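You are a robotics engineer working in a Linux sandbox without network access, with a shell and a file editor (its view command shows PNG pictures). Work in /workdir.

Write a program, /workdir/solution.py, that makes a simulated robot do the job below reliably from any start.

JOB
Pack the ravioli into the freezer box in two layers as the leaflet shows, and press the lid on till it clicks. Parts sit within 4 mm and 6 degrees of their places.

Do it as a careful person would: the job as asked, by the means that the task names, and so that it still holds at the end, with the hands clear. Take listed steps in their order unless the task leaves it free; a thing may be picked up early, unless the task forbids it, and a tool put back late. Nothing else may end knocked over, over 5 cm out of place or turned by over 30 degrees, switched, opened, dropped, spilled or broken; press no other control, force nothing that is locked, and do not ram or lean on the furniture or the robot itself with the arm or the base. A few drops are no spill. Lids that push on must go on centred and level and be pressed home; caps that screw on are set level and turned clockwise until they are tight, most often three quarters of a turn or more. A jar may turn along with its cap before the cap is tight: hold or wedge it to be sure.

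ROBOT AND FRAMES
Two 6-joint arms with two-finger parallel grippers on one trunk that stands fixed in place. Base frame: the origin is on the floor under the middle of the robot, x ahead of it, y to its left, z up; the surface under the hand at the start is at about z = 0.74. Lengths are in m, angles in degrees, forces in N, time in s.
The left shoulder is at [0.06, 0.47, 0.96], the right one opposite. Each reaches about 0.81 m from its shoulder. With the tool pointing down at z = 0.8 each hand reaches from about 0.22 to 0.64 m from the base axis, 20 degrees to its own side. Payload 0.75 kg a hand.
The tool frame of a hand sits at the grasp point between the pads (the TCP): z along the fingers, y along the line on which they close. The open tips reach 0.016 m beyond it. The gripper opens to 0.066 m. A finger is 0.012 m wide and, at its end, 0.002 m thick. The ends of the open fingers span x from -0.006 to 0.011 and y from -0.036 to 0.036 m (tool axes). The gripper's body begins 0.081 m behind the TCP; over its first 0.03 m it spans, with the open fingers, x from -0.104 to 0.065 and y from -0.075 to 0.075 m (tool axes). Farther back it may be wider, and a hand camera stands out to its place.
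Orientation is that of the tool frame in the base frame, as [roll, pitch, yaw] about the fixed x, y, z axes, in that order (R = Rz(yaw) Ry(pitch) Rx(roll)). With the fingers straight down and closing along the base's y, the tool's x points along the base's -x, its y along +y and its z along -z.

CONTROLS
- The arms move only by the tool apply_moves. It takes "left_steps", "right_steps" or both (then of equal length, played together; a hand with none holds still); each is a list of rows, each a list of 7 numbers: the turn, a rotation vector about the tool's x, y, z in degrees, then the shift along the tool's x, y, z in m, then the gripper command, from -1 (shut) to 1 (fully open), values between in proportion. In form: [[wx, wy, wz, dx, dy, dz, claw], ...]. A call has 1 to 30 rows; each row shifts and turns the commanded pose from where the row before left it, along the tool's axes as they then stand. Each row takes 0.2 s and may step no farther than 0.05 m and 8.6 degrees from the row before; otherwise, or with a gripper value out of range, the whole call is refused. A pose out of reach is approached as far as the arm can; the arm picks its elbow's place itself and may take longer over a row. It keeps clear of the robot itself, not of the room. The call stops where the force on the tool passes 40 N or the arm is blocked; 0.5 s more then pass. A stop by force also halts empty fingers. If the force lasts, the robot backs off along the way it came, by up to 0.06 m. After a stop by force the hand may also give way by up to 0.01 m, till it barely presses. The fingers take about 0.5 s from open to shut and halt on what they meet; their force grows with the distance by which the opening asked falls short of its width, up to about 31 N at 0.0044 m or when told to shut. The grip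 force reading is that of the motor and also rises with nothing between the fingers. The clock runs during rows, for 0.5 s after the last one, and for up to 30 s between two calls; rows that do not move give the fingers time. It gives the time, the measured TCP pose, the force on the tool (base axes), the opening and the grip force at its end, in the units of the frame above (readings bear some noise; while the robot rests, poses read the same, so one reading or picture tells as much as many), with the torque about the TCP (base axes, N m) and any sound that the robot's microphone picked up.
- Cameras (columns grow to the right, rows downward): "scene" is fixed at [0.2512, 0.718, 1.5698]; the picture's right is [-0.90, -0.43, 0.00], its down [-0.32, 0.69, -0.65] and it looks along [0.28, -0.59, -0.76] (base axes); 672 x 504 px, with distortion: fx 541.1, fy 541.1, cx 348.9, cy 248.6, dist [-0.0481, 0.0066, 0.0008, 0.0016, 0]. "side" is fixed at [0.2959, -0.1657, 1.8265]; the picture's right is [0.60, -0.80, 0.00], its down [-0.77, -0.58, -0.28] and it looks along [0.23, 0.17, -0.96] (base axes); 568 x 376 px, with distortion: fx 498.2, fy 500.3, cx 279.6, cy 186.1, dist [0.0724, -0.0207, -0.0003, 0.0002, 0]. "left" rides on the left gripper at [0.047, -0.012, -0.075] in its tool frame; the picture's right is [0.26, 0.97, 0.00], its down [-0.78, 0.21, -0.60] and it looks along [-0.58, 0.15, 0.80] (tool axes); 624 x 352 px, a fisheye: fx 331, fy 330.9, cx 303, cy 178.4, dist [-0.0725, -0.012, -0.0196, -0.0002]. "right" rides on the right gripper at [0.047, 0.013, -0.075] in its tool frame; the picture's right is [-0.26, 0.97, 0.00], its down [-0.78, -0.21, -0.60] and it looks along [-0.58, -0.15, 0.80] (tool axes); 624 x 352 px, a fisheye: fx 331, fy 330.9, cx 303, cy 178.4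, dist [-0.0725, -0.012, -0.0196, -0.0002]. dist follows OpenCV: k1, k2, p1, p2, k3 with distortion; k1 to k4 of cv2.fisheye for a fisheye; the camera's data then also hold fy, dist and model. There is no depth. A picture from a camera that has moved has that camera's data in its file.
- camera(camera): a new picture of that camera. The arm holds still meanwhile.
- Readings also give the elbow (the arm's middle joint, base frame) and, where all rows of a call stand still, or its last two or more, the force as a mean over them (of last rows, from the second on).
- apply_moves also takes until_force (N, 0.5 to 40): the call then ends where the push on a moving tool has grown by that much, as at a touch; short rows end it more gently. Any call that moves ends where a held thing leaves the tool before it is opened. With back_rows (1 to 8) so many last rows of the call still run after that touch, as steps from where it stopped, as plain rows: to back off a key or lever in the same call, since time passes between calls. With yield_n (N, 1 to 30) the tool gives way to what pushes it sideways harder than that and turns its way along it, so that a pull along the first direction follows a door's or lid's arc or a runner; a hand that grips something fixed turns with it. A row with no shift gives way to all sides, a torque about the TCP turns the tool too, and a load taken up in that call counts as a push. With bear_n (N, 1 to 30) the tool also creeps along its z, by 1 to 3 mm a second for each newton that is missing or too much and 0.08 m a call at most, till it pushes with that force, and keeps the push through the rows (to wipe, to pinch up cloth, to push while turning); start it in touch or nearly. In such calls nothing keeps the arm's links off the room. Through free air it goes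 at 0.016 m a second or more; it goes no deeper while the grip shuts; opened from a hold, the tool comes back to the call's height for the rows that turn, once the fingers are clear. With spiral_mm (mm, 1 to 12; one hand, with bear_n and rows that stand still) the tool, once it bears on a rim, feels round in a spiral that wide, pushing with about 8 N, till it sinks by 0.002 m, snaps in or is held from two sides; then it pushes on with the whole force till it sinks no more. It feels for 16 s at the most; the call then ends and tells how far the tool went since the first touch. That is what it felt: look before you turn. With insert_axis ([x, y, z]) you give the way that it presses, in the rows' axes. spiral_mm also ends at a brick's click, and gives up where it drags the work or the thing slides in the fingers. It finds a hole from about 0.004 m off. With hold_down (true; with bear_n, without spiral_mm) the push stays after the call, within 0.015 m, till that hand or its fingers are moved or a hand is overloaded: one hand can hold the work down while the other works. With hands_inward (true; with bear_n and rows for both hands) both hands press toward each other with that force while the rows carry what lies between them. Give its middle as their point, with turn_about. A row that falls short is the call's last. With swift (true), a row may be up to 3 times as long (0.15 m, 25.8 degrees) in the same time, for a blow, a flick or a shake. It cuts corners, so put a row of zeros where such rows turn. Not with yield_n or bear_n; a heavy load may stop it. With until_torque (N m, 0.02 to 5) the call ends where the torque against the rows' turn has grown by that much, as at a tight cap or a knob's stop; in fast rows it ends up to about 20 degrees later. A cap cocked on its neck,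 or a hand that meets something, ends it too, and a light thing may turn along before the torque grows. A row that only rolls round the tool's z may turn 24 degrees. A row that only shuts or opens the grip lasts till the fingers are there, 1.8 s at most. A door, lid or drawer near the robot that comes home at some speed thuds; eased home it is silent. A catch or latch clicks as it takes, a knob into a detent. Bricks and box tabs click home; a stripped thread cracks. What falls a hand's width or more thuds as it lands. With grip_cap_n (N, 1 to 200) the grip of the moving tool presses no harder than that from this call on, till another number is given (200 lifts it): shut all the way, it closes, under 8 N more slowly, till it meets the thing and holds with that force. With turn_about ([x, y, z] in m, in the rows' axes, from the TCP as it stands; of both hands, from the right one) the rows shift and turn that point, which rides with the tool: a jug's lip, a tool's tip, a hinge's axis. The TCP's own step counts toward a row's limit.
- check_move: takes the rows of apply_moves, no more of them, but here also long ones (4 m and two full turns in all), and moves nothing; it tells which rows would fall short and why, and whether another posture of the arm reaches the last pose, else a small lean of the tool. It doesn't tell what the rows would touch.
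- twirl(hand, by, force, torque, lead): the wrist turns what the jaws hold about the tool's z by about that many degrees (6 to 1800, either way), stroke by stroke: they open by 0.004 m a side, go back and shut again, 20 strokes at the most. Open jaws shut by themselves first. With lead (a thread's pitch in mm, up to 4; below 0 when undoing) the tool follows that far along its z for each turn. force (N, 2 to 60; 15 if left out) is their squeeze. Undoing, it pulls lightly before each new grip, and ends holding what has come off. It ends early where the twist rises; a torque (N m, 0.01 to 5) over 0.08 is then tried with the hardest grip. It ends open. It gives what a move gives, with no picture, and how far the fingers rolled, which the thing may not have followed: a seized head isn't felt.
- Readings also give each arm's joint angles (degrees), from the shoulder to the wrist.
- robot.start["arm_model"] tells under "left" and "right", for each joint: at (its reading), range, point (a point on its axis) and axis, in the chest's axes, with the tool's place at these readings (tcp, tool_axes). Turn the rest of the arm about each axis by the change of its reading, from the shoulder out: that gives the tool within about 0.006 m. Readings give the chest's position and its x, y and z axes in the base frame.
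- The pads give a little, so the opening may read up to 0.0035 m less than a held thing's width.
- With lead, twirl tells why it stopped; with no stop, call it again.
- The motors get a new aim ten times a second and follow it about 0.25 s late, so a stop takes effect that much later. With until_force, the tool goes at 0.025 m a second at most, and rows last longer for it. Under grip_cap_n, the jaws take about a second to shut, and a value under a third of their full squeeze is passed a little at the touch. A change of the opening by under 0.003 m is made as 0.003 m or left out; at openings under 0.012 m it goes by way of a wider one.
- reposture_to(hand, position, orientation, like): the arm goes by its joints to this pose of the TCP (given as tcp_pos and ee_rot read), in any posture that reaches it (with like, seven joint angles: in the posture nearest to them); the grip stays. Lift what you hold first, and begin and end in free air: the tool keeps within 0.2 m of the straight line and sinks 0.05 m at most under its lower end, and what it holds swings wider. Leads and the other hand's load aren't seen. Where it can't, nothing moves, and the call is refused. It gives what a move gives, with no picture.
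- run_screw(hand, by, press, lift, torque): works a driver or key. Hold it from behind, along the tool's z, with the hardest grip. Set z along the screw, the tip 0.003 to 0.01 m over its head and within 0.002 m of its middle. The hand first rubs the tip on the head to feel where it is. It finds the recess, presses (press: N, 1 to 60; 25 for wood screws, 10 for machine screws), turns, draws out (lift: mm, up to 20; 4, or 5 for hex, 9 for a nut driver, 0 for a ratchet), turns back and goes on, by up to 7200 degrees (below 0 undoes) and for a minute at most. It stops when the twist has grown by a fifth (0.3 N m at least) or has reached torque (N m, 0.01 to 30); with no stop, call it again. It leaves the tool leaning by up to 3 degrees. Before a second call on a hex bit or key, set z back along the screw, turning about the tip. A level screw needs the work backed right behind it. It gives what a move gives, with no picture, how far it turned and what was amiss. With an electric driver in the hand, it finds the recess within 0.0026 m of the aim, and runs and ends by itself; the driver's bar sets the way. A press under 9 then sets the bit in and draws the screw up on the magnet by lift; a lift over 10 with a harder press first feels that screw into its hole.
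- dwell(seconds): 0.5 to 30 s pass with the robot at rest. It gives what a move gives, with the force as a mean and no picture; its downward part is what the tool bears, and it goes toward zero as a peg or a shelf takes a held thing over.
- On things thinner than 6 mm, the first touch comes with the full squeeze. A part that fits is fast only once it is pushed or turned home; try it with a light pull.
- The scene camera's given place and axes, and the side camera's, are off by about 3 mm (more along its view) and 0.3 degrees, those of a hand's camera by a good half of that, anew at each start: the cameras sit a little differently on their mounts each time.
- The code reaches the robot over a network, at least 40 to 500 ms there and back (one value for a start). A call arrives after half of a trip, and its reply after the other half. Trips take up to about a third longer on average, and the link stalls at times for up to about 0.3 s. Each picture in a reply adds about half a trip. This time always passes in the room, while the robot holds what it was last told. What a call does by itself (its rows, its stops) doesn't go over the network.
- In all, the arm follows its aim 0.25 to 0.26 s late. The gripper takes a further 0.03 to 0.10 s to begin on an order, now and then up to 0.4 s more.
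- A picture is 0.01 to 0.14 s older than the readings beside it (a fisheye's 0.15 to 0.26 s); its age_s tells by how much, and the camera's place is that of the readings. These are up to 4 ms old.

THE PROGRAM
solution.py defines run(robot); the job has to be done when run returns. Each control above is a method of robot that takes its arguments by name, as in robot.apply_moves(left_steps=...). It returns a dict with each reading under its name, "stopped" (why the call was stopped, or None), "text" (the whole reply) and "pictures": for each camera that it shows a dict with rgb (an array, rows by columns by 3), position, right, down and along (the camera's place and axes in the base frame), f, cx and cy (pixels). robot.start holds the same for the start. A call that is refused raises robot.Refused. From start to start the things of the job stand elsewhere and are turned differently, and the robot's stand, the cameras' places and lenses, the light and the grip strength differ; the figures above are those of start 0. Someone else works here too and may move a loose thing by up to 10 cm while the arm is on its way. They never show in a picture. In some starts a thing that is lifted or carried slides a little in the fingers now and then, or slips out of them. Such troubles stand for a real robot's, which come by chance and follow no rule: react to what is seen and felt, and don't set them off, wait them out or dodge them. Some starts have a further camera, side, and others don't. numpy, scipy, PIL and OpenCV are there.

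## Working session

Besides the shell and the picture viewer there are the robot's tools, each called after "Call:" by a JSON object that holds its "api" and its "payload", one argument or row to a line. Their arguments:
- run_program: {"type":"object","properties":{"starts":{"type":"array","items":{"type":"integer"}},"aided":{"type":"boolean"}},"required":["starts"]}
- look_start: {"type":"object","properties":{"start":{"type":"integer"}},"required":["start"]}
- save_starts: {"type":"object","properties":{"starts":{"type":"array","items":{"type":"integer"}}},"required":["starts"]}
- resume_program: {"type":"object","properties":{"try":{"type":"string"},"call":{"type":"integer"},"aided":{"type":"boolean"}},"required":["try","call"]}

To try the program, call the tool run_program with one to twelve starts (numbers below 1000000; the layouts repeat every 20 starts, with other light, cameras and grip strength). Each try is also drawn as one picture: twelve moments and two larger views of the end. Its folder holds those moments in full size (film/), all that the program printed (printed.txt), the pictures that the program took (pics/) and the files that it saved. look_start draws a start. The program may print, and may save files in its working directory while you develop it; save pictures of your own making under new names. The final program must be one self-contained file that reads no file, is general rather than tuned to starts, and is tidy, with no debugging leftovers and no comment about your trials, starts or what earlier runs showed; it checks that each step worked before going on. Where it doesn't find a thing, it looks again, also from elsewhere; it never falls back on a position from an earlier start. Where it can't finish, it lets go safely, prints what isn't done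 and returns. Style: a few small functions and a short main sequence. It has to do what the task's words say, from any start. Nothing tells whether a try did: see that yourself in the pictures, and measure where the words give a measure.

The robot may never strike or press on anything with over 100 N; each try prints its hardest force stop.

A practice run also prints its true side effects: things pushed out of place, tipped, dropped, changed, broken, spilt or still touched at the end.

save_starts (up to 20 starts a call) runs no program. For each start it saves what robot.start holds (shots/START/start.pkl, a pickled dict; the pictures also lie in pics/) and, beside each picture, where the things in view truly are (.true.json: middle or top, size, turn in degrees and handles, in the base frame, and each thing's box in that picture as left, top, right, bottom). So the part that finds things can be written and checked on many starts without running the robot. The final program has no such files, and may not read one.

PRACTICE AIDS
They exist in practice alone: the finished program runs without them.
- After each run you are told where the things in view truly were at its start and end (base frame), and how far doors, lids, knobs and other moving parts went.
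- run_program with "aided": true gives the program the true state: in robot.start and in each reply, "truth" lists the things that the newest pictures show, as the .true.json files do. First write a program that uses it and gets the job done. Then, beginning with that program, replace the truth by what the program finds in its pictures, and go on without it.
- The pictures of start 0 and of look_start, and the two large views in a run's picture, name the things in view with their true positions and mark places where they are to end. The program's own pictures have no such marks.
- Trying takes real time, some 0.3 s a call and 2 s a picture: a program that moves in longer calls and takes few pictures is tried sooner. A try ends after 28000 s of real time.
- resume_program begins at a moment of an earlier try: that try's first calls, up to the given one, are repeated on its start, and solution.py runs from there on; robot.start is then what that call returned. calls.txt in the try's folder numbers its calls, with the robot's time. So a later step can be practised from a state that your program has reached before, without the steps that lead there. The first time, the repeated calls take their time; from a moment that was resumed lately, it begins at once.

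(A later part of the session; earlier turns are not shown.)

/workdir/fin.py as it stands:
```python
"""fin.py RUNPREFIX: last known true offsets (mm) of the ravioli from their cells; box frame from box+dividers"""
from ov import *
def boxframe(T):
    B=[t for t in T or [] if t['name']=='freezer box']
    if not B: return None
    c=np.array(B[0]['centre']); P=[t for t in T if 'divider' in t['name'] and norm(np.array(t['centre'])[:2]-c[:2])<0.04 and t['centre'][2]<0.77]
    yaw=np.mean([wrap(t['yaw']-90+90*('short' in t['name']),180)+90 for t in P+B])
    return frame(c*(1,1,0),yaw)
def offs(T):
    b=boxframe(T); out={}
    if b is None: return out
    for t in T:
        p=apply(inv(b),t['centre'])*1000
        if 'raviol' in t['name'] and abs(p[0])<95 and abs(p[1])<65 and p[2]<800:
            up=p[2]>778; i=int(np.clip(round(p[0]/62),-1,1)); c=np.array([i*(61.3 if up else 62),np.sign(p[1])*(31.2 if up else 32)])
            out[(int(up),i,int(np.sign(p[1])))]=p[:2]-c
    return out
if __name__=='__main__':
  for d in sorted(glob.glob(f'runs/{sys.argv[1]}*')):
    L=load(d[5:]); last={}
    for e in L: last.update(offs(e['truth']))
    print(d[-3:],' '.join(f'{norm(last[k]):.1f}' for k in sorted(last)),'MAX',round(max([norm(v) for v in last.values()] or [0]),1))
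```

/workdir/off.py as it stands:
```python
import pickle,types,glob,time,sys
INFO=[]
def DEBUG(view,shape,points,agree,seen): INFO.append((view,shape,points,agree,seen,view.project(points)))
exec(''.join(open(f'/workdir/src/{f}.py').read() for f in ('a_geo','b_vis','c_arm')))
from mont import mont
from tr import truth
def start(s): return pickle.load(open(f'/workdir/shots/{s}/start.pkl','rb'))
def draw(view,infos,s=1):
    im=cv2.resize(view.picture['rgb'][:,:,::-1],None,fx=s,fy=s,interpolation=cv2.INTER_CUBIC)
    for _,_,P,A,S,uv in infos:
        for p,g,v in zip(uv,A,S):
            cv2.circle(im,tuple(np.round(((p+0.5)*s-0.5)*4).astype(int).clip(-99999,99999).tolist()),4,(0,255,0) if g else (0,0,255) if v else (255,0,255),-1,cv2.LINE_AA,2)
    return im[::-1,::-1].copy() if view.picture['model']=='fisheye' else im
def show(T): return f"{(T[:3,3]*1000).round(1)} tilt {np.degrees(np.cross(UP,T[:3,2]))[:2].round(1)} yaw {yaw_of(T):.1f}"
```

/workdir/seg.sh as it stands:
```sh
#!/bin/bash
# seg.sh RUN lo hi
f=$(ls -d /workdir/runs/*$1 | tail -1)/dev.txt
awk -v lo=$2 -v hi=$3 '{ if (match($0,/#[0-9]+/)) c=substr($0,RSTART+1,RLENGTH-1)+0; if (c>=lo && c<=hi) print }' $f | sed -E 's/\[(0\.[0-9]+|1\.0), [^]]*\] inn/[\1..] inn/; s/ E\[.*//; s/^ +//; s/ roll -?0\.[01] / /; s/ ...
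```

```bash
cd /workdir && ./seg.sh 019_start132 20 90 170
```

```text
mv#20 r to [ 524.4 -195.3 803.7] hd -0.4 lean -0.0 off [ 1.9 -0.7 1. ] r[-0.3 -0. -0.1] F[2.1, 0.8, 2.7] st 0.00
spot#21 box [ 525.1 -100.4 751.6] y89.6 [0.48..] inn[ 0. 0.2 -0.1] TRUE [ 525 -100 779] y-90 t0
mv#22 r to [ 524.5 -195.4 785.6] hd -0.4 lean -0.0 off [-0.1 0.2 -1. ] r[ 0. -0. 0.3] F[1.6, 1.0, 2.0] st 0.00
grip#23 right 0.0000 {'grip_cap_n': 31} -> w 0.0023 F 27.3 at [ 523.6 -194.8 782.9] hd -0.2 lean -0.1 roll 0.2
mv#24 r to [ 549.3 -496.6 823.3] hd 0.1 lean -0.0 off [-1.2 1.6 -0.5] r[0.4 0.1 0.2] F[-5.5, 1.1, -0.7] st 0.00
mv#25 r to [ 549.3 -496.6 783.3] hd 0.1 lean -0.0 off [0.5 1.5 0. ] r[ 0.4 0.1 -0.1] F[0.3, -1.3, 1.1] st 0.00
grip#26 right 0.0226 {} -> w 0.0223 F 0.0 at [ 549.7 -495.1 782.9] hd -0.1 lean -0.1 roll 0.4
mv#27 r to [ 549.7 -495.1 842.9] hd -0.1 lean -0.1 roll 0.4 off [ 0.3 -0.5 0.5] r[-0.1 0.1 -0.4] F[-0.7, -0.7, -2.9] st 0.00
grip#28 right 0.0660 {} -> w 0.0661 F 0.0 at [ 550.4 -495.6 845.3] hd -0.5 lean 0.0 roll 0.1
mv#29 r to [ 495.1 -407.8 872.6] hd 8.1 lean -0.0 off [-1.8 -0.2 0.3] r[-0.2 -0.3 0.6] F[5.8, 0.5, -0.7] st 0.00
spot#30 box [ 552. -400.5 751.6] y90.0 [0.74..] inn[ 0.8 -0.6 -0.9] TRUE [ 552 -399 779] y-90 t0
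== box call 30 clock 61.8
mv#31 r to [ 302.6 -112.2 860. ] hd 6.1 lean -0.0 off [ 3.7 -1.7 -3.1] r[-0.8 -0.3 0. ] F[-2.3, -3.7, 0.5] st 0.00
spot#32 long divider [ 350.7 -106.8 752. ] y89.8 [0.83..] inn[-2.2 0.1 -0. ] TRUE [ 350 -100 763] y-90 t0
misfit long divider [293.6 201.3 -3.7] y-0.2
mv#33 r to [ 350.7 -106.8 819. ] hd 89.8 lean -0.0 off [ 0.3 1.4 -0.2] r[-0. -0.3 -0.4] F[1.0, 0.5, 1.0] st 0.00
spot#34 long divider [ 350.6 -107.4 751.9] y89.7 [0.88] inn[ 0.2 -0.6 -0.1] TRUE [ 350 -100 763] y-90 t0
mv#35 r to [ 350.6 -107.4 781.9] hd 89.7 lean -0.0 off [-0.8 1. 1.3] r[ 0.1 -0.2 0.2] F[0.4, 0.3, 1.9] st 0.00
spot#36 long divider [ 350.5 -107.5 751.9] y89.7 [0.89] inn[-0.1 -0. -0. ] TRUE [ 350 -100 763] y-90 t0
mv#37 r to [ 350.5 -107.5 763.9] hd 89.7 lean -0.0 off [ 0.1 -0.8 0.1] r[ 0.3 0.2 -0.2] F[0.8, 0.9, 1.6] st 0.00
grip#38 right 0.0000 {'grip_cap_n': 31} -> w 0.0023 F 27.2 at [ 350.2 -108.5 762.6] hd 89.6 lean 0.2 roll 0.2
mv#39 r to [ 350.2 -108.5 792.6] hd 89.6 lean 0.2 roll 0.2 off [0.7 0.2 0.8] r[-0. -0. -0.] F[-0.3, 0.2, -3.3] st 0.00
mv#41 r to [ 552. -461.5 836.3] hd -270.0 lean 0.1 off [-1.9 3.4 -4.7] r[1. 0.2 0.2] F[0.4, -0.4, 1.1] st 0.00
spot#42 box [ 551.6 -400.5 751.5] y89.8 [0.53..] inn[-0.2 -0.4 -0.5] TRUE [ 552 -399 779] y-90 t0
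mv#43 r to [ 551.9 -401.6 826.2] hd -252.1 lean 0.1 off [-1. 1.2 1.2] r[ 0.1 -0.1 0. ] F[0.9, 0.5, 1.0] st 0.00
spot#44 box [ 551.6 -400.5 751.5] y89.8 [0.43..] inn[-0. 0.1 0.1] TRUE [ 552 -399 779] y-90 t0
mv#45 r to [ 551.9 -401.5 821.2] hd -252.1 lean 0.0 off [-1.3 0.5 -0.2] r[0.3 0. 0.2] F[0.4, 0.1, 1.7] st 0.00
mv#46 r to [ 551.5 -401.5 798.2] hd 89.9 lean 0.0 off [ 4.9 -0.2 1.9] r[ 0. -1. -0.3] F[-2.7, -0.9, 0.6] st 0.00
spot#47 box [ 555.5 -397.8 751.5] y87.6 [0.25..] inn[ 4. 2.8 -0.4] TRUE [ 556 -398 779] y-92 t0
mv#48 r to [ 555.3 -398.9 792.4] hd 87.8 lean -7.9 off [-1.6 -2.3 0.2] r[ 0.2 0.4 -0.4] F[-4.9, -1.9, 3.5] st 0.00
mv#49 r to [ 555.3 -398.9 792.4] hd 87.8 lean -7.9 off [ 1.1 -0.9 0.2] r[-0. -0.4 -0. ] F[-2.1, -0.7, 2.3] st 0.00
mv#50 r to [ 555.3 -398.9 792.4] hd 87.8 lean -7.9 off [-0.7 -0.1 -0.2] r[-0. 0. -0.2] F[-3.2, -1.1, 2.3] st 0.00
!! call 51 stopped: stopped in row 5 (right hand): the force on the tool changed by as much as was asked; the commanded pose now lies on the row's lin
mv#51 r to [ 555.3 -398.9 766.4] hd 87.8 lean -7.9 off [-0.4 0.1 22.8] r[-0. -0.3 -0.1] F[0.2, 1.5, 3.8] st 0.00
the long divider does not go down
mv#52 r to [ 554.9 -398.8 855. ] hd 87.7 lean -8.0 off [1. 1.4 4. ] r[ 0.5 -0.4 -0.1] F[1.1, 0.6, -2.8] st 0.00
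mv#53 l to [424.4 252.8 959. ] hd -30.8 lean -0.0 off [ 3.1 -0.8 3.6] r[-0.5 -0.7 0.2] F[2.3, -2.1, -1.1] st 0.00
mv#54 r to [ 499.8 -405.9 872.6] hd 8.3 lean -0.0 off [ 0.5 -0.3 2.2] r[-0.1 -0.3 0.3] F[5.2, 1.8, -0.8] st 0.00
spot#55 box [ 557. -397.4 751.9] y87.7 [0.72..] inn[ 1.4 0.5 -0.2] TRUE [ 557 -396 779] y-92 t0
mv#56 r to [ 554.7 -458.3 837.7] hd 88.1 lean -17.6 roll 0.3 off [0.9 0.3 0.6] r[ 0.2 -0.1 -0.2] F[0.4, 1.5, 1.1] st 0.00
spot#57 box [ 556.5 -398. 751.8] y87.4 [0.6..] inn[-0.7 -0.3 -0.4] TRUE [ 557 -396 779] y-92 t0
mv#58 r to [ 556.5 -399. 827.7] hd -254.1 lean -17.6 roll 0.3 off [-2.2 1. 1.5] r[-0.1 -0. 0.3] F[1.6, 1.0, 1.2] st 0.00
spot#59 box [ 556.6 -397.9 751.8] y87.4 [0.44..] inn[ 0.1 -0.1 0.3] TRUE [ 557 -396 779] y-92 t0
mv#60 r to [ 556.6 -398.9 822.8] hd -254.2 lean -17.6 roll 0.3 off [-0.1 -0.3 0. ] r[ 0.2 -0.4 0. ] F[-5.1, -2.2, 1.0] st 0.00
mv#61 r to [ 556.3 -398.9 799.8] hd 87.8 lean -17.6 roll 0.3 off [0.9 0.2 0.6] r[0.2 0.2 0.3] F[-6.2, -1.0, 1.4] st 0.00
spot#62 box NOT SEEN [ 556.6 -397.9 751.8] y87.4 [0.17..] inn[ 1.5 -0.1 -0.3] TRUE [ 560 -395 779] y-94 t0
the box is not where it was
mv#63 r to [ 557.7 -399. 855. ] hd 87.9 lean -17.5 roll 0.7 off [-2.4 -0.7 -2.9] r[-0. 0.2 -0.2] F[0.5, 0.7, -2.4] st 0.00
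mv#64 l to [424.4 252.8 959. ] hd -30.8 lean -0.0 off [-2.8 3.7 -3.5] r[ 0.8 0.8 -0.1] F[1.5, 0.7, 0.4] st 0.00
mv#65 r to [ 500.9 -405.9 872.6] hd 8.3 lean -0.0 off [-0. 0.5 1.4] r[ 0.2 -0.3 0.1] F[7.1, 1.0, -0.2] st 0.00
spot#66 box [ 560.1 -396.8 751.9] y86.0 [0.74..] inn[ 3.6 1. -0.1] TRUE [ 560 -395 779] y-94 t0
mv#67 r to [ 556.2 -457.7 837.9] hd 86.6 lean -17.8 roll 0.3 off [ 1.5 -0.3 0.1] r[-0.1 -0.2 0.1] F[1.2, 0.7, 1.6] st 0.00
spot#68 box [ 559.9 -396.9 751.9] y85.8 [0.61..] inn[-0.3 -0. -0.2] TRUE [ 560 -395 779] y-94 t0
mv#69 r to [ 559.9 -398. 827.8] hd -255.4 lean -18.1 roll 0.3 off [-1.4 0.4 -0.1] r[-0.2 -0.3 -0.3] F[1.1, 0.3, 2.1] st 0.00
spot#70 box [ 559.9 -396.8 752. ] y85.8 [0.44..] inn[ 0.1 -0. 0.4] TRUE [ 560 -395 779] y-94 t0
mv#71 r to [ 560. -398. 822.9] hd -255.3 lean -18.2 roll 0.3 off [-1.7 -0.1 -1.9] r[0.2 0.3 0.2] F[-0.7, -0.7, 1.1] st 0.00
mv#72 r to [ 560. -398. 822.9] hd -255.3 lean -18.2 roll 0.3 off [ 0.5 0.7 -0.1] r[ 0.4 -0. 0.2] F[-5.9, -1.6, 0.7] st 0.00
mv#73 r to [ 559.6 -398. 799.9] hd 86.7 lean -18.2 roll 0.3 off [ 1.6 -0. 2.2] r[-0.2 0.1 0.4] F[-5.5, -1.5, 2.6] st 0.00
spot#74 box [ 559.1 -396.9 751.8] y85.8 [0.34..] inn[-0.4 0.1 -0.8] TRUE [ 561 -395 779] y-94 t0
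mv#75 r to [ 558.8 -398.1 793.7] hd 86.5 lean -18.1 roll 0.4 off [-1.3 0.5 -1.7] r[ 0.2 -0.5 -0.6] F[2.6, 1.4, 3.3] st 0.00
mv#76 r to [ 558.8 -398.1 793.7] hd 86.5 lean -18.1 roll 0.4 off [-1.1 -0.3 -0.2] r[-0.1 0.1 -0.3] F[-6.6, -0.9, 0.9] st 0.00
!! call 77 stopped: stopped in row 6 (right hand): the force on the tool changed by as much as was asked; the commanded pose now lies on the row's lin
mv#77 r to [ 558.8 -398.1 767.7] hd 86.5 lean -18.1 roll 0.4 off [ 2.7 0.3 22.1] r[ 0.1 -0.7 0.7] F[-2.1, -0.5, 1.4] st 0.00
the long divider does not go down
mv#78 r to [ 561.5 -397.8 855. ] hd 87.2 lean -18.0 roll -0.3 off [1.9 1.6 3.5] r[ 0.4 -0.5 -0.3] F[0.3, -0.3, -3.7] st 0.00
mv#79 l to [424.4 252.8 959. ] hd -30.8 lean -0.0 off [-0.2 -0.9 1.2] r[-0.2 -0.2 0.1] F[0.0, -0.4, -1.7] st 0.00
mv#80 r to [ 503.4 -405.1 872.6] hd 8.3 lean -0.0 off [-1.2 0.1 2.6] r[0.2 0.1 0.1] F[5.5, 1.3, -1.5] st 0.00
spot#81 box [ 560.4 -396.6 752. ] y85.9 [0.74..] inn[ 1.4 0.3 -0.1] TRUE [ 562 -395 779] y-94 t0
mv#82 r to [ 556.9 -457.7 838. ] hd 86.9 lean -28.8 roll 0.3 off [0.7 0.7 2.1] r[-0.1 -0.5 0.1] F[1.2, -0.6, 1.0] st 0.00
spot#83 box [ 560.1 -396.8 751.8] y85.8 [0.61..] inn[-0.3 -0.1 -0.3] TRUE [ 562 -395 779] y-94 t0
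mv#84 r to [ 560.3 -398. 827.9] hd -255.2 lean -28.8 roll 0.3 off [ 1.9 -0.5 -0.5] r[0. 0.1 0.1] F[1.0, 1.0, 0.5] st 0.00
spot#85 box [ 560.4 -396.5 752. ] y85.7 [0.48..] inn[ 0.5 -0.1 0.7] TRUE [ 562 -395 779] y-94 t0
mv#86 r to [ 560.5 -397.8 823.1] hd -255.3 lean -28.8 roll 0.3 off [-1.3 -1.1 -1.9] r[-0.1 -0.3 -0. ] F[1.8, 0.3, 1.4] st 0.00
mv#87 r to [ 560.5 -397.8 823.1] hd -255.3 lean -28.8 roll 0.3 off [-0.9 1.1 -0.1] r[ 0.3 0.2 -0. ] F[-4.5, -1.2, 0.1] st 0.00
mv#88 r to [ 560.1 -397.8 800.1] hd 86.7 lean -28.8 roll 0.3 off [0.2 1.6 2.1] r[ 0.1 -0.2 0.1] F[-5.9, -1.3, 0.9] st 0.00
spot#89 box NOT SEEN [ 560.4 -396.5 752. ] y85.7 [0.09..] inn[ 0.1 -0. 0.5] TRUE [ 568 -392 779] y-97 t0
the box is not where it was
mv#90 r to [ 560.9 -397.3 855. ] hd 86.6 lean -28.9 off [-1.9 -0.8 -3.3] r[-0.2 0.2 0. ] F[0.3, 0.4, -3.6] st 0.00
```

```bash
cd /workdir && cat ov.py ov2.py | head -70; python3 fin.py 019
```

```text
"""ov.py RUN call call ...: overlay of the logged fits"""
from off import *
SH={s.name:s for s in list(globals().values())+list(RAVIOLI.values()) if isinstance(s,Shape)}
def rundir(r): return sorted(glob.glob(f'/workdir/runs/{r}*'))[-1]
def load(run):
    return pickle.load(open(rundir(run)+'/log.pkl','rb'))
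def picfile(run,call):
    return f'{rundir(run)}/pics/000_scene.png' if call==0 else f'{rundir(run)}/p{call:04d}.png'
def view_of(run,e):
    pic=dict(e['cam'],rgb=cv2.imread(picfile(run,e['call']))[:,:,::-1].copy())
    v=hand_view(pic,*e['hv']) if e.get('hv') else View(pic); v.pose=e['pose']
    for n,p in e.get('hidden',[]): v.hide(SH[n],p)
    return v
def info(v,shape,T):
    P,ac,st,seen=edges(v,shape,T,3); return (v,shape,P,st[:,4:9].max(1)>0.3,seen,v.project(P))
if __name__=='__main__':
    run=sys.argv[1]; L=load(run); ims=[]; calls=[a for a in sys.argv[2:] if not a.startswith('x')]; sc=float(([a[1:] for a in sys.argv[2:] if a.startswith('x')] or [1])[0])
    allc=sorted(int(f[-8:-4]) for f in glob.glob(rundir(run)+'/p[0-9]*.png')); sel=[]
    for c in calls: lo,hi=(c.split('-')*2)[:2] if '-' in c else (c,c); sel+=[x for x in sorted(set(allc)) if int(lo)<=x<=int(hi)]
    for c in sel:
        E=[e for e in L if e['call']==c]
        if not E: im=cv2.imread(picfile(run,c)); im=im[::-1,::-1].copy() if im.shape[0]==352 else im; im=cv2.resize(im,None,fx=max(sc,1),fy=max(sc,1))
        else:
            best={}
            for e in E:
                key=e['shape']
                if key not in best or (e.get('chosen',0),e['sc'])>(best[key].get('chosen',0),best[key]['sc']): best[key]=e
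            im=draw(view_of(run,E[-1]),[info(view_of(run,e),SH[e['shape']],e['T']) for e in best.values()],max(sc,1))
        cv2.putText(im,str(c),(4,18),0,0.6,(0,255,255),2); ims.append(im)
    mont(ims,'/workdir/v/a.png',min(len(ims),max(1,int(3.05/sc))),min(sc,1))
"""ov2.py RUN:call RUN:call ... [xS]: overlays from several runs"""
from ov import *
sc=float(([a[1:] for a in sys.argv[1:] if a.startswith('x')] or [1])[0]); ims=[]; cache={}
for a in [a for a in sys.argv[1:] if ':' in a]:
    run,cs=a.split(':'); L=cache.setdefault(run,None) or load(run); cache[run]=L
    for c in map(int,cs.split(',')):
        E=[e for e in L if e['call']==c]
        if not E: im=cv2.imread(picfile(run,c)); im=im[::-1,::-1].copy() if im.shape[0]==352 else im; im=cv2.resize(im,None,fx=max(sc,1),fy=max(sc,1))
        else:
            best={}
            for e in E:
                key=e['shape']
                if key not in best or (e.get('chosen',0),e['sc'])>(best[key].get('chosen',0),best[key]['sc']): best[key]=e
            im=draw(view_of(run,E[-1]),[info(view_of(run,e),SH[e['shape']],e['T']) for e in best.values()],max(sc,1))
        cv2.putText(im,f'{run[-3:]}:{c}',(4,18),0,0.6,(0,255,255),2); ims.append(im)
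mont(ims,'/workdir/v/a.png',min(len(ims),max(1,int(3.05/sc))),min(sc,1))
123 1.1 1.2 1.3 2.0 1.7 2.5 1.5 1.7 1.2 2.5 1.2 MAX 2.5
125 1.7 1.8 1.8 1.8 1.0 0.6 1.2 2.1 1.7 1.0 1.0 MAX 2.1
132  MAX 0
133 0.5 2.1 1.6 2.5 1.4 4.4 MAX 4.4
134 1.9 2.5 1.7 0.7 0.3 2.4 2.2 1.8 1.3 0.7 1.3 MAX 2.5
135 1.0 1.4 0.3 2.1 0.5 1.3 1.5 1.0 1.1 0.4 1.0 MAX 2.1
136 2.8 2.2 1.4 1.0 1.0 2.0 2.3 1.9 2.4 1.3 3.9 MAX 3.9
137 1.0 1.0 0.0 1.0 2.2 1.4 1.5 0.7 0.2 1.6 1.8 MAX 2.2
138 2.2 1.2 2.0 0.9 0.2 4.2 0.7 3.1 0.8 4.3 1.7 MAX 4.3
139  MAX 0
140 0.4 0.5 2.1 1.9 1.8 1.8 1.0 1.8 1.7 0.5 0.2 MAX 2.1
150 1.0 2.0 0.0 2.2 1.0 MAX 2.2
```

```bash
cd /workdir && python3 ov.py 019_start132 40 42 44 47 55 57 && grep -n "hand#" runs/019_start132/dev.txt | sed -n 5,30p
```

```text
50:   hand#44 long divider sc 0.41 d[-0. -0.  0.] r[ 0. -0.  0.]
51:   hand#44 long divider sc 0.41 d[-0.3 -0.1  0.1] r[ 0.1 -1.8  0. ]
55:   hand#47 long divider sc 0.31 d[-0.   0.1  0.2] r[ 0.  -0.1  0.1]
56:   hand#47 long divider sc 0.42 d[-1.5 -0.1 -0.1] r[ 0.1 -8.   0.1]
67:   hand#55 long divider sc 0.30 d[-0.1 -0.  -0. ] r[-0.1 -0.4  0.4]
68:   hand#55 long divider sc 0.50 d[-2.  -0.1  0.3] r[ 0.1 -9.7  0.2]
71:   hand#57 long divider sc 0.63 d[-0. -0.  0.] r[ 0. -0.  0.]
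72:   hand#57 long divider sc 0.61 d[-0.2 -0.1  0.5] r[ 0.1 -0.4 -0. ]
75:   hand#59 long divider sc 0.59 d[-0. -0.  0.] r[ 0. -0.  0.]
76:   hand#59 long divider sc 0.59 d[-0.3 -0.1  0.5] r[ 0.2 -0.7  0. ]
80:   hand#62 long divider sc 0.54 d[-0. -0.  0.] r[ 0.1  0.  -0. ]
81:   hand#62 long divider sc 0.54 d[-0.2 -0.2  0.6] r[ 0.2 -0.1 -0. ]
87:   hand#66 long divider sc 0.51 d[-0.  -0.  -0.1] r[-0.1 -0.2  0.2]
88:   hand#66 long divider sc 0.55 d[-0.9 -0.   0.1] r[ 0.  -3.8  0.1]
91:   hand#68 long divider sc 0.63 d[-0.1  0.  -0.1] r[-0.1 -0.2  0.2]
92:   hand#68 long divider sc 0.62 d[-0.8 -0.   0.3] r[ 0.  -2.9  0.1]
95:   hand#70 long divider sc 0.62 d[-0.1  0.  -0.1] r[-0.  -0.2  0.1]
96:   hand#70 long divider sc 0.62 d[-0.5 -0.   0.4] r[ 0.1 -1.9  0. ]
101:   hand#74 long divider sc 0.55 d[-0.  -0.   0.1] r[ 0.1  0.1 -0.1]
102:   hand#74 long divider sc 0.56 d[ 0.1 -0.1  0.6] r[ 0.2  1.5 -0.1]
112:   hand#81 long divider sc 0.14 d[-0.1  0.2  0. ] r[-0.1 -0.2  0.2]
113:   hand#81 long divider sc 0.53 d[-2.  0. -1.] r[ -0.1 -10.7   0.2]
116:   hand#83 long divider sc 0.53 d[-0.  0.  0.] r[-0. -0.  0.]
117:   hand#83 long divider sc 0.55 d[-0.2  0.   0.1] r[-0.  -0.5  0. ]
120:   hand#85 long divider sc 0.54 d[-0.  0. -0.] r[-0. -0.  0.]
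121:   hand#85 long divider sc 0.54 d[-0.1  0.  -0. ] r[-0.  -0.4 -0. ]
```

View /workdir/v/a.png

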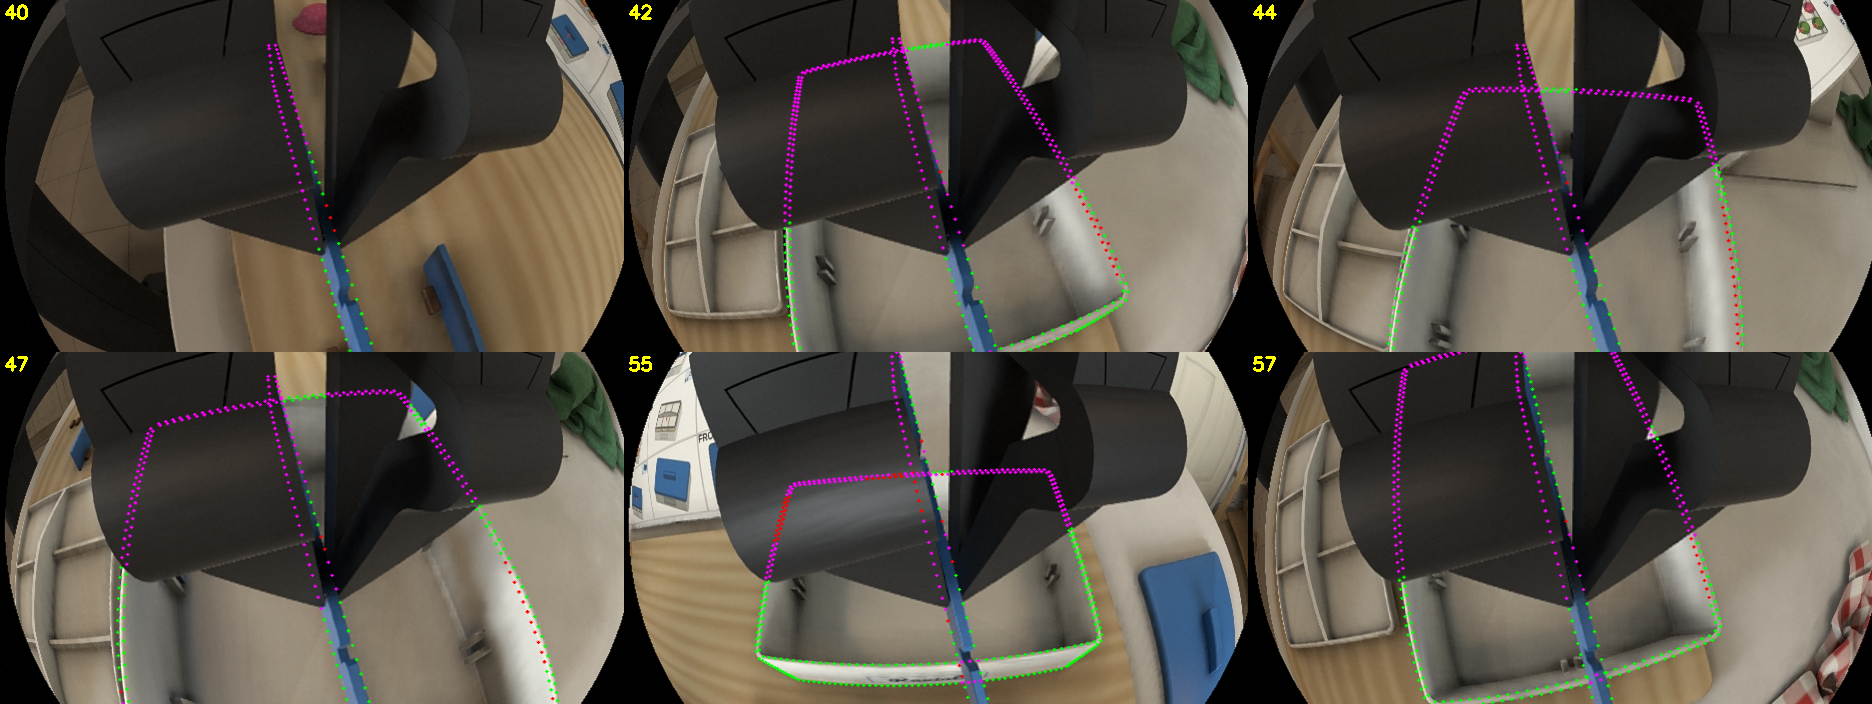

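```bash
cd /workdir && python3 ov.py 019_start132 32 34 36 x1.5
```

```text
(no output)
```

View /workdir/v/a.png

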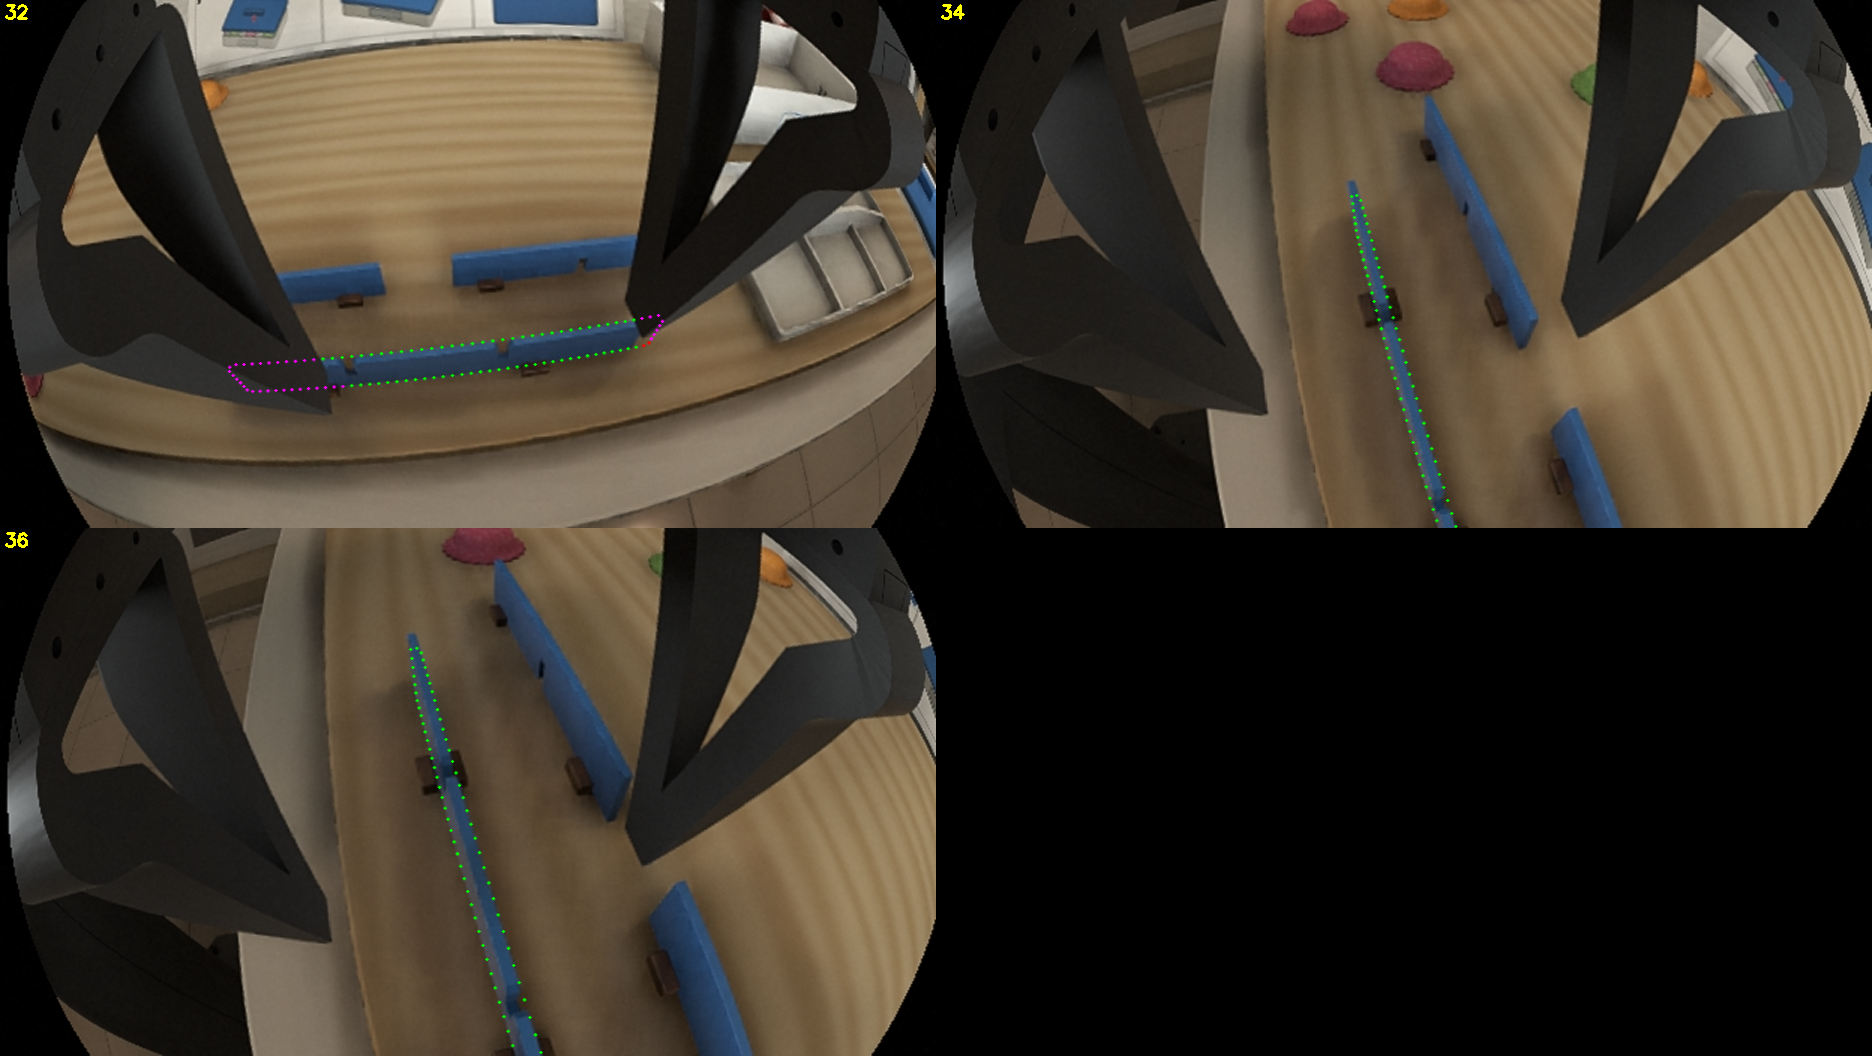

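```bash
cd /workdir && ./seg.sh 019_start139 30 112 170; python3 ov.py 019_start139 32 34 36 55 57 59 61 85
```

```text
mv#30 r to [ 555.2 -394.9 787.8] hd 0.3 lean -10.1 off [-1.9 1. 0.7] r[-0.1 0.3 -0.3] F[-5.5, -1.2, 4.4] st 0.00
grip#31 right 0.0224 {} -> w 0.0224 F 0.2 at [ 553. -394. 788.7] hd -0.0 lean -10.5 roll -0.1
mv#32 r to [ 553. -394. 848.7] hd -0.0 lean -10.5 off [ 1.1 -0.1 -1.7] r[ 0. -0.3 0.3] F[0.1, 0.2, -2.5] st 0.08
grip#33 right 0.0660 {} -> w 0.066 F 0.1 at [ 556.5 -394.4 850.2] hd 0.3 lean -9.5 roll 0.1
mv#34 r to [ 500.8 -317.4 872.6] hd 19.1 lean -0.0 off [-0.6 -1.5 -0.8] r[-0.4 0. -0. ] F[5.6, 0.9, -1.3] st 0.00
spot#35 box [ 554.1 -297.7 751.9] y90.4 [0.77..] inn[ 0.1 1.6 -0.3] TRUE [ 559 -298 779] y-89 t0
== box call 35 clock 75.9
mv#36 r to [308. -16.7 860. ] hd 12.4 lean -0.0 off [ 3.1 0.1 -2.9] r[-0.4 -0.2 -0.2] F[-2.6, -5.8, -0.7] st 0.00
spot#37 long divider [346.2 0.5 752. ] y89.4 [0.89] inn[-12.6 7.4 -0.1] TRUE [350 0 763] y-90 t0
misfit long divider [299.7 205.8 -3.9] y-1.0
mv#38 r to [346.2 0.5 819. ] hd 89.4 lean -0.0 off [ 0.7 -2.5 1.8] r[-0. 0.2 0.2] F[1.1, 0.1, 2.6] st 0.26
spot#39 long divider [346.3 0.5 751.8] y89.3 [0.88] inn[ 0.6 -0.2 -0.2] TRUE [350 0 763] y-90 t0
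mv#40 r to [346.3 0.5 781.8] hd 89.3 lean -0.0 off [ 0.6 -0. 1.6] r[-0.1 0. -0.1] F[0.5, 0.6, 1.3] st 0.18
spot#41 long divider [345.7 0. 751.7] y89.2 [0.65..] inn[-0.7 -0.1 -0.3] TRUE [350 0 763] y-90 t0
mv#42 r to [345.7 0. 763.7] hd 89.2 lean -0.0 off [-0.8 0.9 0.6] r[ 0.2 -0.2 -0. ] F[0.9, 0.1, 0.9] st 0.14
grip#43 right 0.0000 {'grip_cap_n': 31} -> w 0.0019 F 26.8 at [346.4 -0.1 763.1] hd 89.0 lean 0.2 roll -0.2
mv#44 r to [346.4 -0.1 793.1] hd 89.0 lean 0.2 roll -0.2 off [-2.1 1.2 -2.2] r[-0.4 0.3 0.1] F[2.5, 2.3, -3.1] st 0.17
mv#46 r to [ 555.9 -357.9 847.7] hd -269.6 lean -0.6 off [-3.2 1.3 -3.8] r[ 1.4 0.4 -0.1] F[0.3, 0.0, 1.4] st 0.00
spot#47 box [ 554.1 -298.8 751.6] y90.3 [0.66..] inn[ 0.5 -1.8 -0.6] TRUE [ 559 -298 779] y-89 t0
mv#48 r to [ 555.7 -298.4 837.6] hd -251.7 lean -0.7 off [-3.7 -1.3 -1.8] r[ 0.2 0. -0.3] F[1.1, 0.2, 1.5] st 0.00
spot#49 box [ 553.6 -299.1 751.5] y90.4 [0.57..] inn[-0.4 -0.3 -0.4] TRUE [ 559 -298 779] y-89 t0
mv#50 r to [ 555.3 -298.8 832.5] hd -251.5 lean -0.7 off [1.5 0.2 1. ] r[-0.1 -0.1 -0. ] F[-1.0, -1.0, 0.1] st 0.00
mv#51 r to [ 555.3 -299.4 809.5] hd -269.5 lean -0.7 off [ 0.2 2. -0.1] r[0.1 0.4 0.1] F[-6.3, -2.0, 0.1] st 0.00
spot#52 box [ 553. -299.3 751.4] y90.5 [0.52..] inn[-0.6 0.1 -0.4] TRUE [ 559 -298 779] y-89 t0
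mv#53 r to [ 554.8 -299.5 803.5] hd -269.3 lean -0.7 off [-1.1 0.8 -1.8] r[0. 0. 0.1] F[6.5, 2.8, -0.2] st 0.00
mv#54 r to [ 554.8 -299.5 803.5] hd -269.3 lean -0.7 off [0.5 0.4 2.2] r[-0.1 0.1 -0.1] F[-2.5, -0.3, -2.6] st 0.00
mv#55 r to [ 554.8 -299.5 803.5] hd -269.3 lean -0.7 off [-1.7 -0.4 -3.7] r[0. 0. 0.] F[5.8, 2.3, -1.4] st 0.00
mv#56 r to [ 554.8 -299.5 803.5] hd -269.3 lean -0.7 off [ 0.1 -0.5 0.2] r[ 0.1 -0.1 0. ] F[0.0, 0.4, -2.4] st 0.00
mv#57 r to [ 554.8 -299.5 777.5] hd -269.3 lean -0.7 off [ 0.2 -0.9 2.2] r[-0.2 -0.3 0. ] F[0.8, 0.2, 1.9] st 0.00
grip#58 right 0.0139 {} -> w 0.0139 F 0.1 at [ 554.3 -300.4 778.5] hd -269.4 lean -1.1 roll -0.1
mv#59 r to [ 554.3 -300.4 848.5] hd -269.4 lean -1.1 off [1.4 0.5 0.4] r[-0.1 0.3 -0. ] F[-0.2, -0.6, -2.6] st 0.00
grip#60 right 0.0660 {} -> w 0.0657 F 0.0 at [ 557.1 -298.6 851.9] hd -269.4 lean -0.6 roll -0.2
spot#61 box [ 553.3 -299.3 751.4] y90.4 [0.72..] inn[-0. -1. -0.4] TRUE [ 559 -301 779] y-89 t0
spot#61 long divider [ 553.2 -301.2 755.4] y90.4 [0.78] inn[ 0.1 -1. -0. ] TRUE [ 558 -301 767] y-89 t0
misfit long divider [-1.9 0.1 0. ] y-0.1
== long divider call 61 clock 120.5
mv#62 r to [352.3 -86.7 860. ] hd 3.4 lean -0.0 off [-1.1 -3.5 -5.5] r[-0.7 -0.1 -0.2] F[-2.8, -3.8, -0.9] st 0.00
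spot#63 short divider [391.1 -79.8 752. ] y89.8 [0.94] inn[-12.5 4.6 -0.1] TRUE [395 -78 763] y-90 t0
misfit short divider [ 160.5 -251.8 -3.6] y-90.7
mv#64 r to [391. -99.8 819. ] hd 89.8 lean -0.0 off [ 0.3 -1.4 2.7] r[-0.1 0.2 -0.1] F[1.1, 0.5, 1.9] st 0.00
spot#65 short divider [391.1 -79.7 751.9] y89.5 [0.96] inn[ 0.2 0. -0.1] TRUE [395 -78 763] y-90 t0
mv#66 r to [391. -99.7 781.9] hd 89.5 lean -0.0 off [-0.9 1.4 -1. ] r[ 0.3 -0.1 0.1] F[1.3, 0.5, 1.9] st 0.00
spot#67 short divider [391.1 -79.7 751.9] y89.5 [0.97] inn[-0.1 0. -0. ] TRUE [395 -78 763] y-90 t0
mv#68 r to [390.9 -99.7 763.9] hd 89.5 lean -0.0 off [-1.5 -0.2 0.1] r[ 0.3 -0.2 -0.1] F[0.8, 0.6, 1.3] st 0.00
grip#69 right 0.0000 {'grip_cap_n': 31} -> w 0.0019 F 27.1 at [ 391.7 -102.7 762.8] hd 89.3 lean 0.1 roll -0.2
mv#70 r to [ 391.7 -102.7 792.8] hd 89.3 lean 0.1 roll -0.2 off [1.8 2.2 2.8] r[ 0.2 -0.3 -0. ] F[1.3, 1.6, -2.9] st 0.00
mv#72 r to [ 469.3 -332.4 845.6] hd 0.5 lean -0.4 off [-4.5 3.8 -0.7] r[ 0.8 0.7 -0.1] F[0.5, -1.1, 0.6] st 0.00
spot#73 box [ 552.9 -299.9 751.4] y90.6 [0.51..] inn[ 1. -1.1 0.3] TRUE [ 559 -301 779] y-89 t0
mv#74 r to [ 531.8 -342.3 835.7] hd 24.7 lean -0.4 off [ 0.4 -1.6 -1. ] r[0. 0.1 0.3] F[1.1, -0.2, 0.8] st 0.00
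spot#75 box [ 551.8 -300.9 751.5] y90.3 [0.64..] inn[-0.4 -1.8 0.5] TRUE [ 559 -301 779] y-89 t0
mv#76 r to [ 530.6 -343.2 830.8] hd 24.4 lean -0.4 off [-0.7 0.9 -0. ] r[ 0.2 0.2 -0.2] F[1.5, -0.1, 1.0] st 0.00
mv#77 r to [ 527.8 -333.5 807.8] hd 0.4 lean -0.5 off [3.6 1.8 2.1] r[ 0.1 -0.6 -0.2] F[-3.8, -0.9, -0.5] st 0.00
spot#78 box [ 551.6 -300.8 751.6] y90.2 [0.62..] inn[-0.4 -0.1 0.3] TRUE [ 559 -301 779] y-89 t0
mv#79 r to [ 527.6 -333.5 801.8] hd 0.4 lean -0.5 off [-1.8 -1.5 -1.4] r[-0.1 0.3 -0.1] F[1.8, 0.2, 1.7] st 0.00
mv#80 r to [ 527.6 -333.5 801.8] hd 0.4 lean -0.5 off [ 0.2 0.5 -0.7] r[0.2 0.1 0.2] F[-3.8, -1.7, 0.0] st 0.00
mv#81 r to [ 527.6 -333.5 775.8] hd 0.4 lean -0.5 off [-1. -0.6 3.4] r[-0.1 -0.2 0.3] F[-0.5, 0.7, 3.8] st 0.00
grip#82 right 0.0139 {} -> w 0.0139 F 0.2 at [ 526.3 -334.7 776.7] hd 0.7 lean -0.4 roll -0.3
mv#83 r to [ 526.3 -334.7 846.7] hd 0.7 lean -0.4 roll -0.3 off [-1.3 -0.2 0.4] r[-0.1 0.2 -0.1] F[0.6, -0.5, -3.0] st 0.00
grip#84 right 0.0660 {} -> w 0.0657 F 0.1 at [ 526.5 -334. 850.1] hd 0.6 lean -0.5 roll -0.2
spot#85 box [ 548.3 -301.6 751.6] y89.7 [0.34..] inn[-3.4 -0.7 -0. ] TRUE [ 556 -301 779] y-90 t0
spot#85 short divider [ 551.9 -333.4 755.6] y-0.1 [0.71..] inn[ 1.2 -1.2 -0. ] TRUE [ 556 -331 777] y-179 t10
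misfit short divider [-3.8 0.8 0. ] y-179.7
the short divider is off its place
mv#86 l to [420.1 338.1 959. ] hd -20.1 lean -0.0 off [1.6 0.2 2.2] r[-0.3 -0.1 -0.3] F[0.5, -0.3, -2.3] st 0.00
mv#87 r to [ 495.1 -319.9 872.6] hd 19.0 lean -0.0 off [ 0.1 -0.6 -3.8] r[ 0. -0.1 -0.4] F[5.2, 2.2, -0.1] st 0.00
spot#88 box [ 548.7 -302.3 751.9] y89.6 [0.82..] inn[ 0.2 -0.7 -0.2] TRUE [ 556 -301 779] y-90 t0
mv#89 r to [ 527.1 -377.3 863.9] hd 60.5 lean -0.0 off [0.9 0.6 0.4] r[ 0.3 0.2 -0. ] F[-5.7, -1.2, 0.0] st 0.00
spot#90 short divider NOT SEEN [ 551.9 -333.4 755.9] y-0.1 [0.39..] inn[-1.9 2.7 -0. ] TRUE [ 556 -331 777] y-179 t10
mv#91 r to [ 568.8 -394.1 890.9] hd -254.5 lean -0.0 off [-0.8 -0.9 0.4] r[-0.4 0.1 0.1] F[-4.9, 0.7, -0.8] st 0.00
spot#92 short divider [ 551.1 -319.6 755.9] y89.1 [0.45..] inn[-1.2 14.2 0. ] TRUE [ 556 -331 777] y-179 t10
misfit short divider [ -2.5 -13.7 0. ] y-90.6
mv#93 r to [ 550.8 -339.6 822.9] hd 89.1 lean -0.0 off [-2.1 2.4 -0.9] r[ 0.2 -0.1 -0.1] F[1.0, -0.1, 0.3] st 0.00
spot#94 short divider [ 550.5 -319.8 755.8] y89.3 [0.61..] inn[-0.3 -0.2 -0.1] TRUE [ 556 -331 777] y-179 t10
mv#95 r to [ 550.3 -339.8 785.8] hd 89.3 lean -0.0 off [ 0.8 -1.8 -0. ] r[ 0.1 0.2 -0.3] F[0.8, 1.2, 1.4] st 0.00
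spot#96 short divider [ 550. -319.8 755.7] y89.2 [0.42..] inn[-0.2 0.1 -0.2] TRUE [ 556 -331 777] y-179 t10
mv#97 r to [ 549.8 -339.8 767.7] hd 89.2 lean -0.0 off [-0.4 -1.4 1.3] r[-0.3 -0.2 -0.2] F[2.0, -0.1, 2.0] st 0.00
mv#98 r to [ 549.8 -339.8 767.7] hd 89.2 lean -0.0 off [-0.8 0.5 1.2] r[ 0.1 -0. -0.2] F[-6.3, -2.6, 0.8] st 0.00
grip#99 right 0.0000 {'grip_cap_n': 31} -> w 0.0019 F 27.4 at [ 550.2 -337.3 768.9] hd 89.1 lean 0.2 roll 0.2
mv#100 r to [ 550.2 -337.3 798.9] hd 89.1 lean 0.2 roll 0.2 off [-1.8 -0.4 -4.6] r[0. 0.3 0.3] F[0.7, -0.2, -3.8] st 0.00
mv#102 r to [ 471. -333. 839.3] hd -0.5 lean 0.3 off [-1.9 -0.7 4.4] r[ 0.1 -0.7 -0.1] F[1.4, 0.6, 1.6] st 0.00
spot#103 box [ 544.9 -299.1 752. ] y89.4 [0.44..] inn[-3.6 3.4 0.7] TRUE [ 552 -298 779] y-90 t0
mv#104 r to [ 529.2 -338.4 837.7] hd 23.4 lean -0.3 off [3. 0.3 0.9] r[-0.1 0.2 -0.3] F[0.4, 0.3, 2.0] st 0.00
spot#105 box [ 544.9 -298.8 752.1] y89.5 [0.6..] inn[-0.1 0.4 0.2] TRUE [ 552 -298 779] y-90 t0
mv#106 r to [ 529.2 -338.3 832.7] hd 23.6 lean -0.3 off [0.1 0.7 0.4] r[0.3 0.4 0.1] F[6.2, 1.8, -0.7] st 0.00
mv#107 r to [ 527.1 -331.3 809.8] hd -0.4 lean -0.3 off [3.9 0.5 3.2] r[ 0.2 -0.9 0.3] F[-2.4, -0.5, 0.8] st 0.00
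spot#108 box [ 544.5 -298.4 752. ] y89.3 [0.52..] inn[-0.4 0.8 -0.2] TRUE [ 550 -297 779] y-91 t0
mv#109 r to [ 526.6 -330.9 803.6] hd -0.5 lean -0.4 off [-1. -0.4 0.1] r[ 0. 0.1 -0.3] F[1.6, 0.0, 2.7] st 0.00
!! call 110 stopped: stopped in row 8 (right hand): the force on the tool changed by as much as was asked; the commanded pose now lies on the row's lin
mv#110 r to [ 526.6 -330.9 777.6] hd -0.5 lean -0.4 off [-1.1 -0.3 8.7] r[-0.1 -0.3 -0.5] F[-1.6, -0.2, 1.2] st 0.00
the short divider does not go down
mv#111 r to [ 525.5 -331.2 855. ] hd -1.0 lean -0.2 roll -0.2 off [2.4 0.3 5. ] r[ 0.1 -0.6 -0. ] F[0.6, 0.3, -3.1] st 0.00
mv#112 l to [420.1 338.1 959. ] hd -20.1 lean -0.0 off [0.6 0.6 3.8] r[-0.2 -0.8 0.2] F[1.7, -0.9, 1.5] st 0.00Traceback (most recent call last):
  File "/workdir/ov.py", line 28, in <module>
    im=draw(view_of(run,E[-1]),[info(view_of(run,e),SH[e['shape']],e['T']) for e in best.values()],max(sc,1))
            ~~~~~~~^^^^^^^^^^^
  File "/workdir/ov.py", line 10, in view_of
    pic=dict(e['cam'],rgb=cv2.imread(picfile(run,e['call']))[:,:,::-1].copy())
             ~^^^^^^^
KeyError: 'cam'
```

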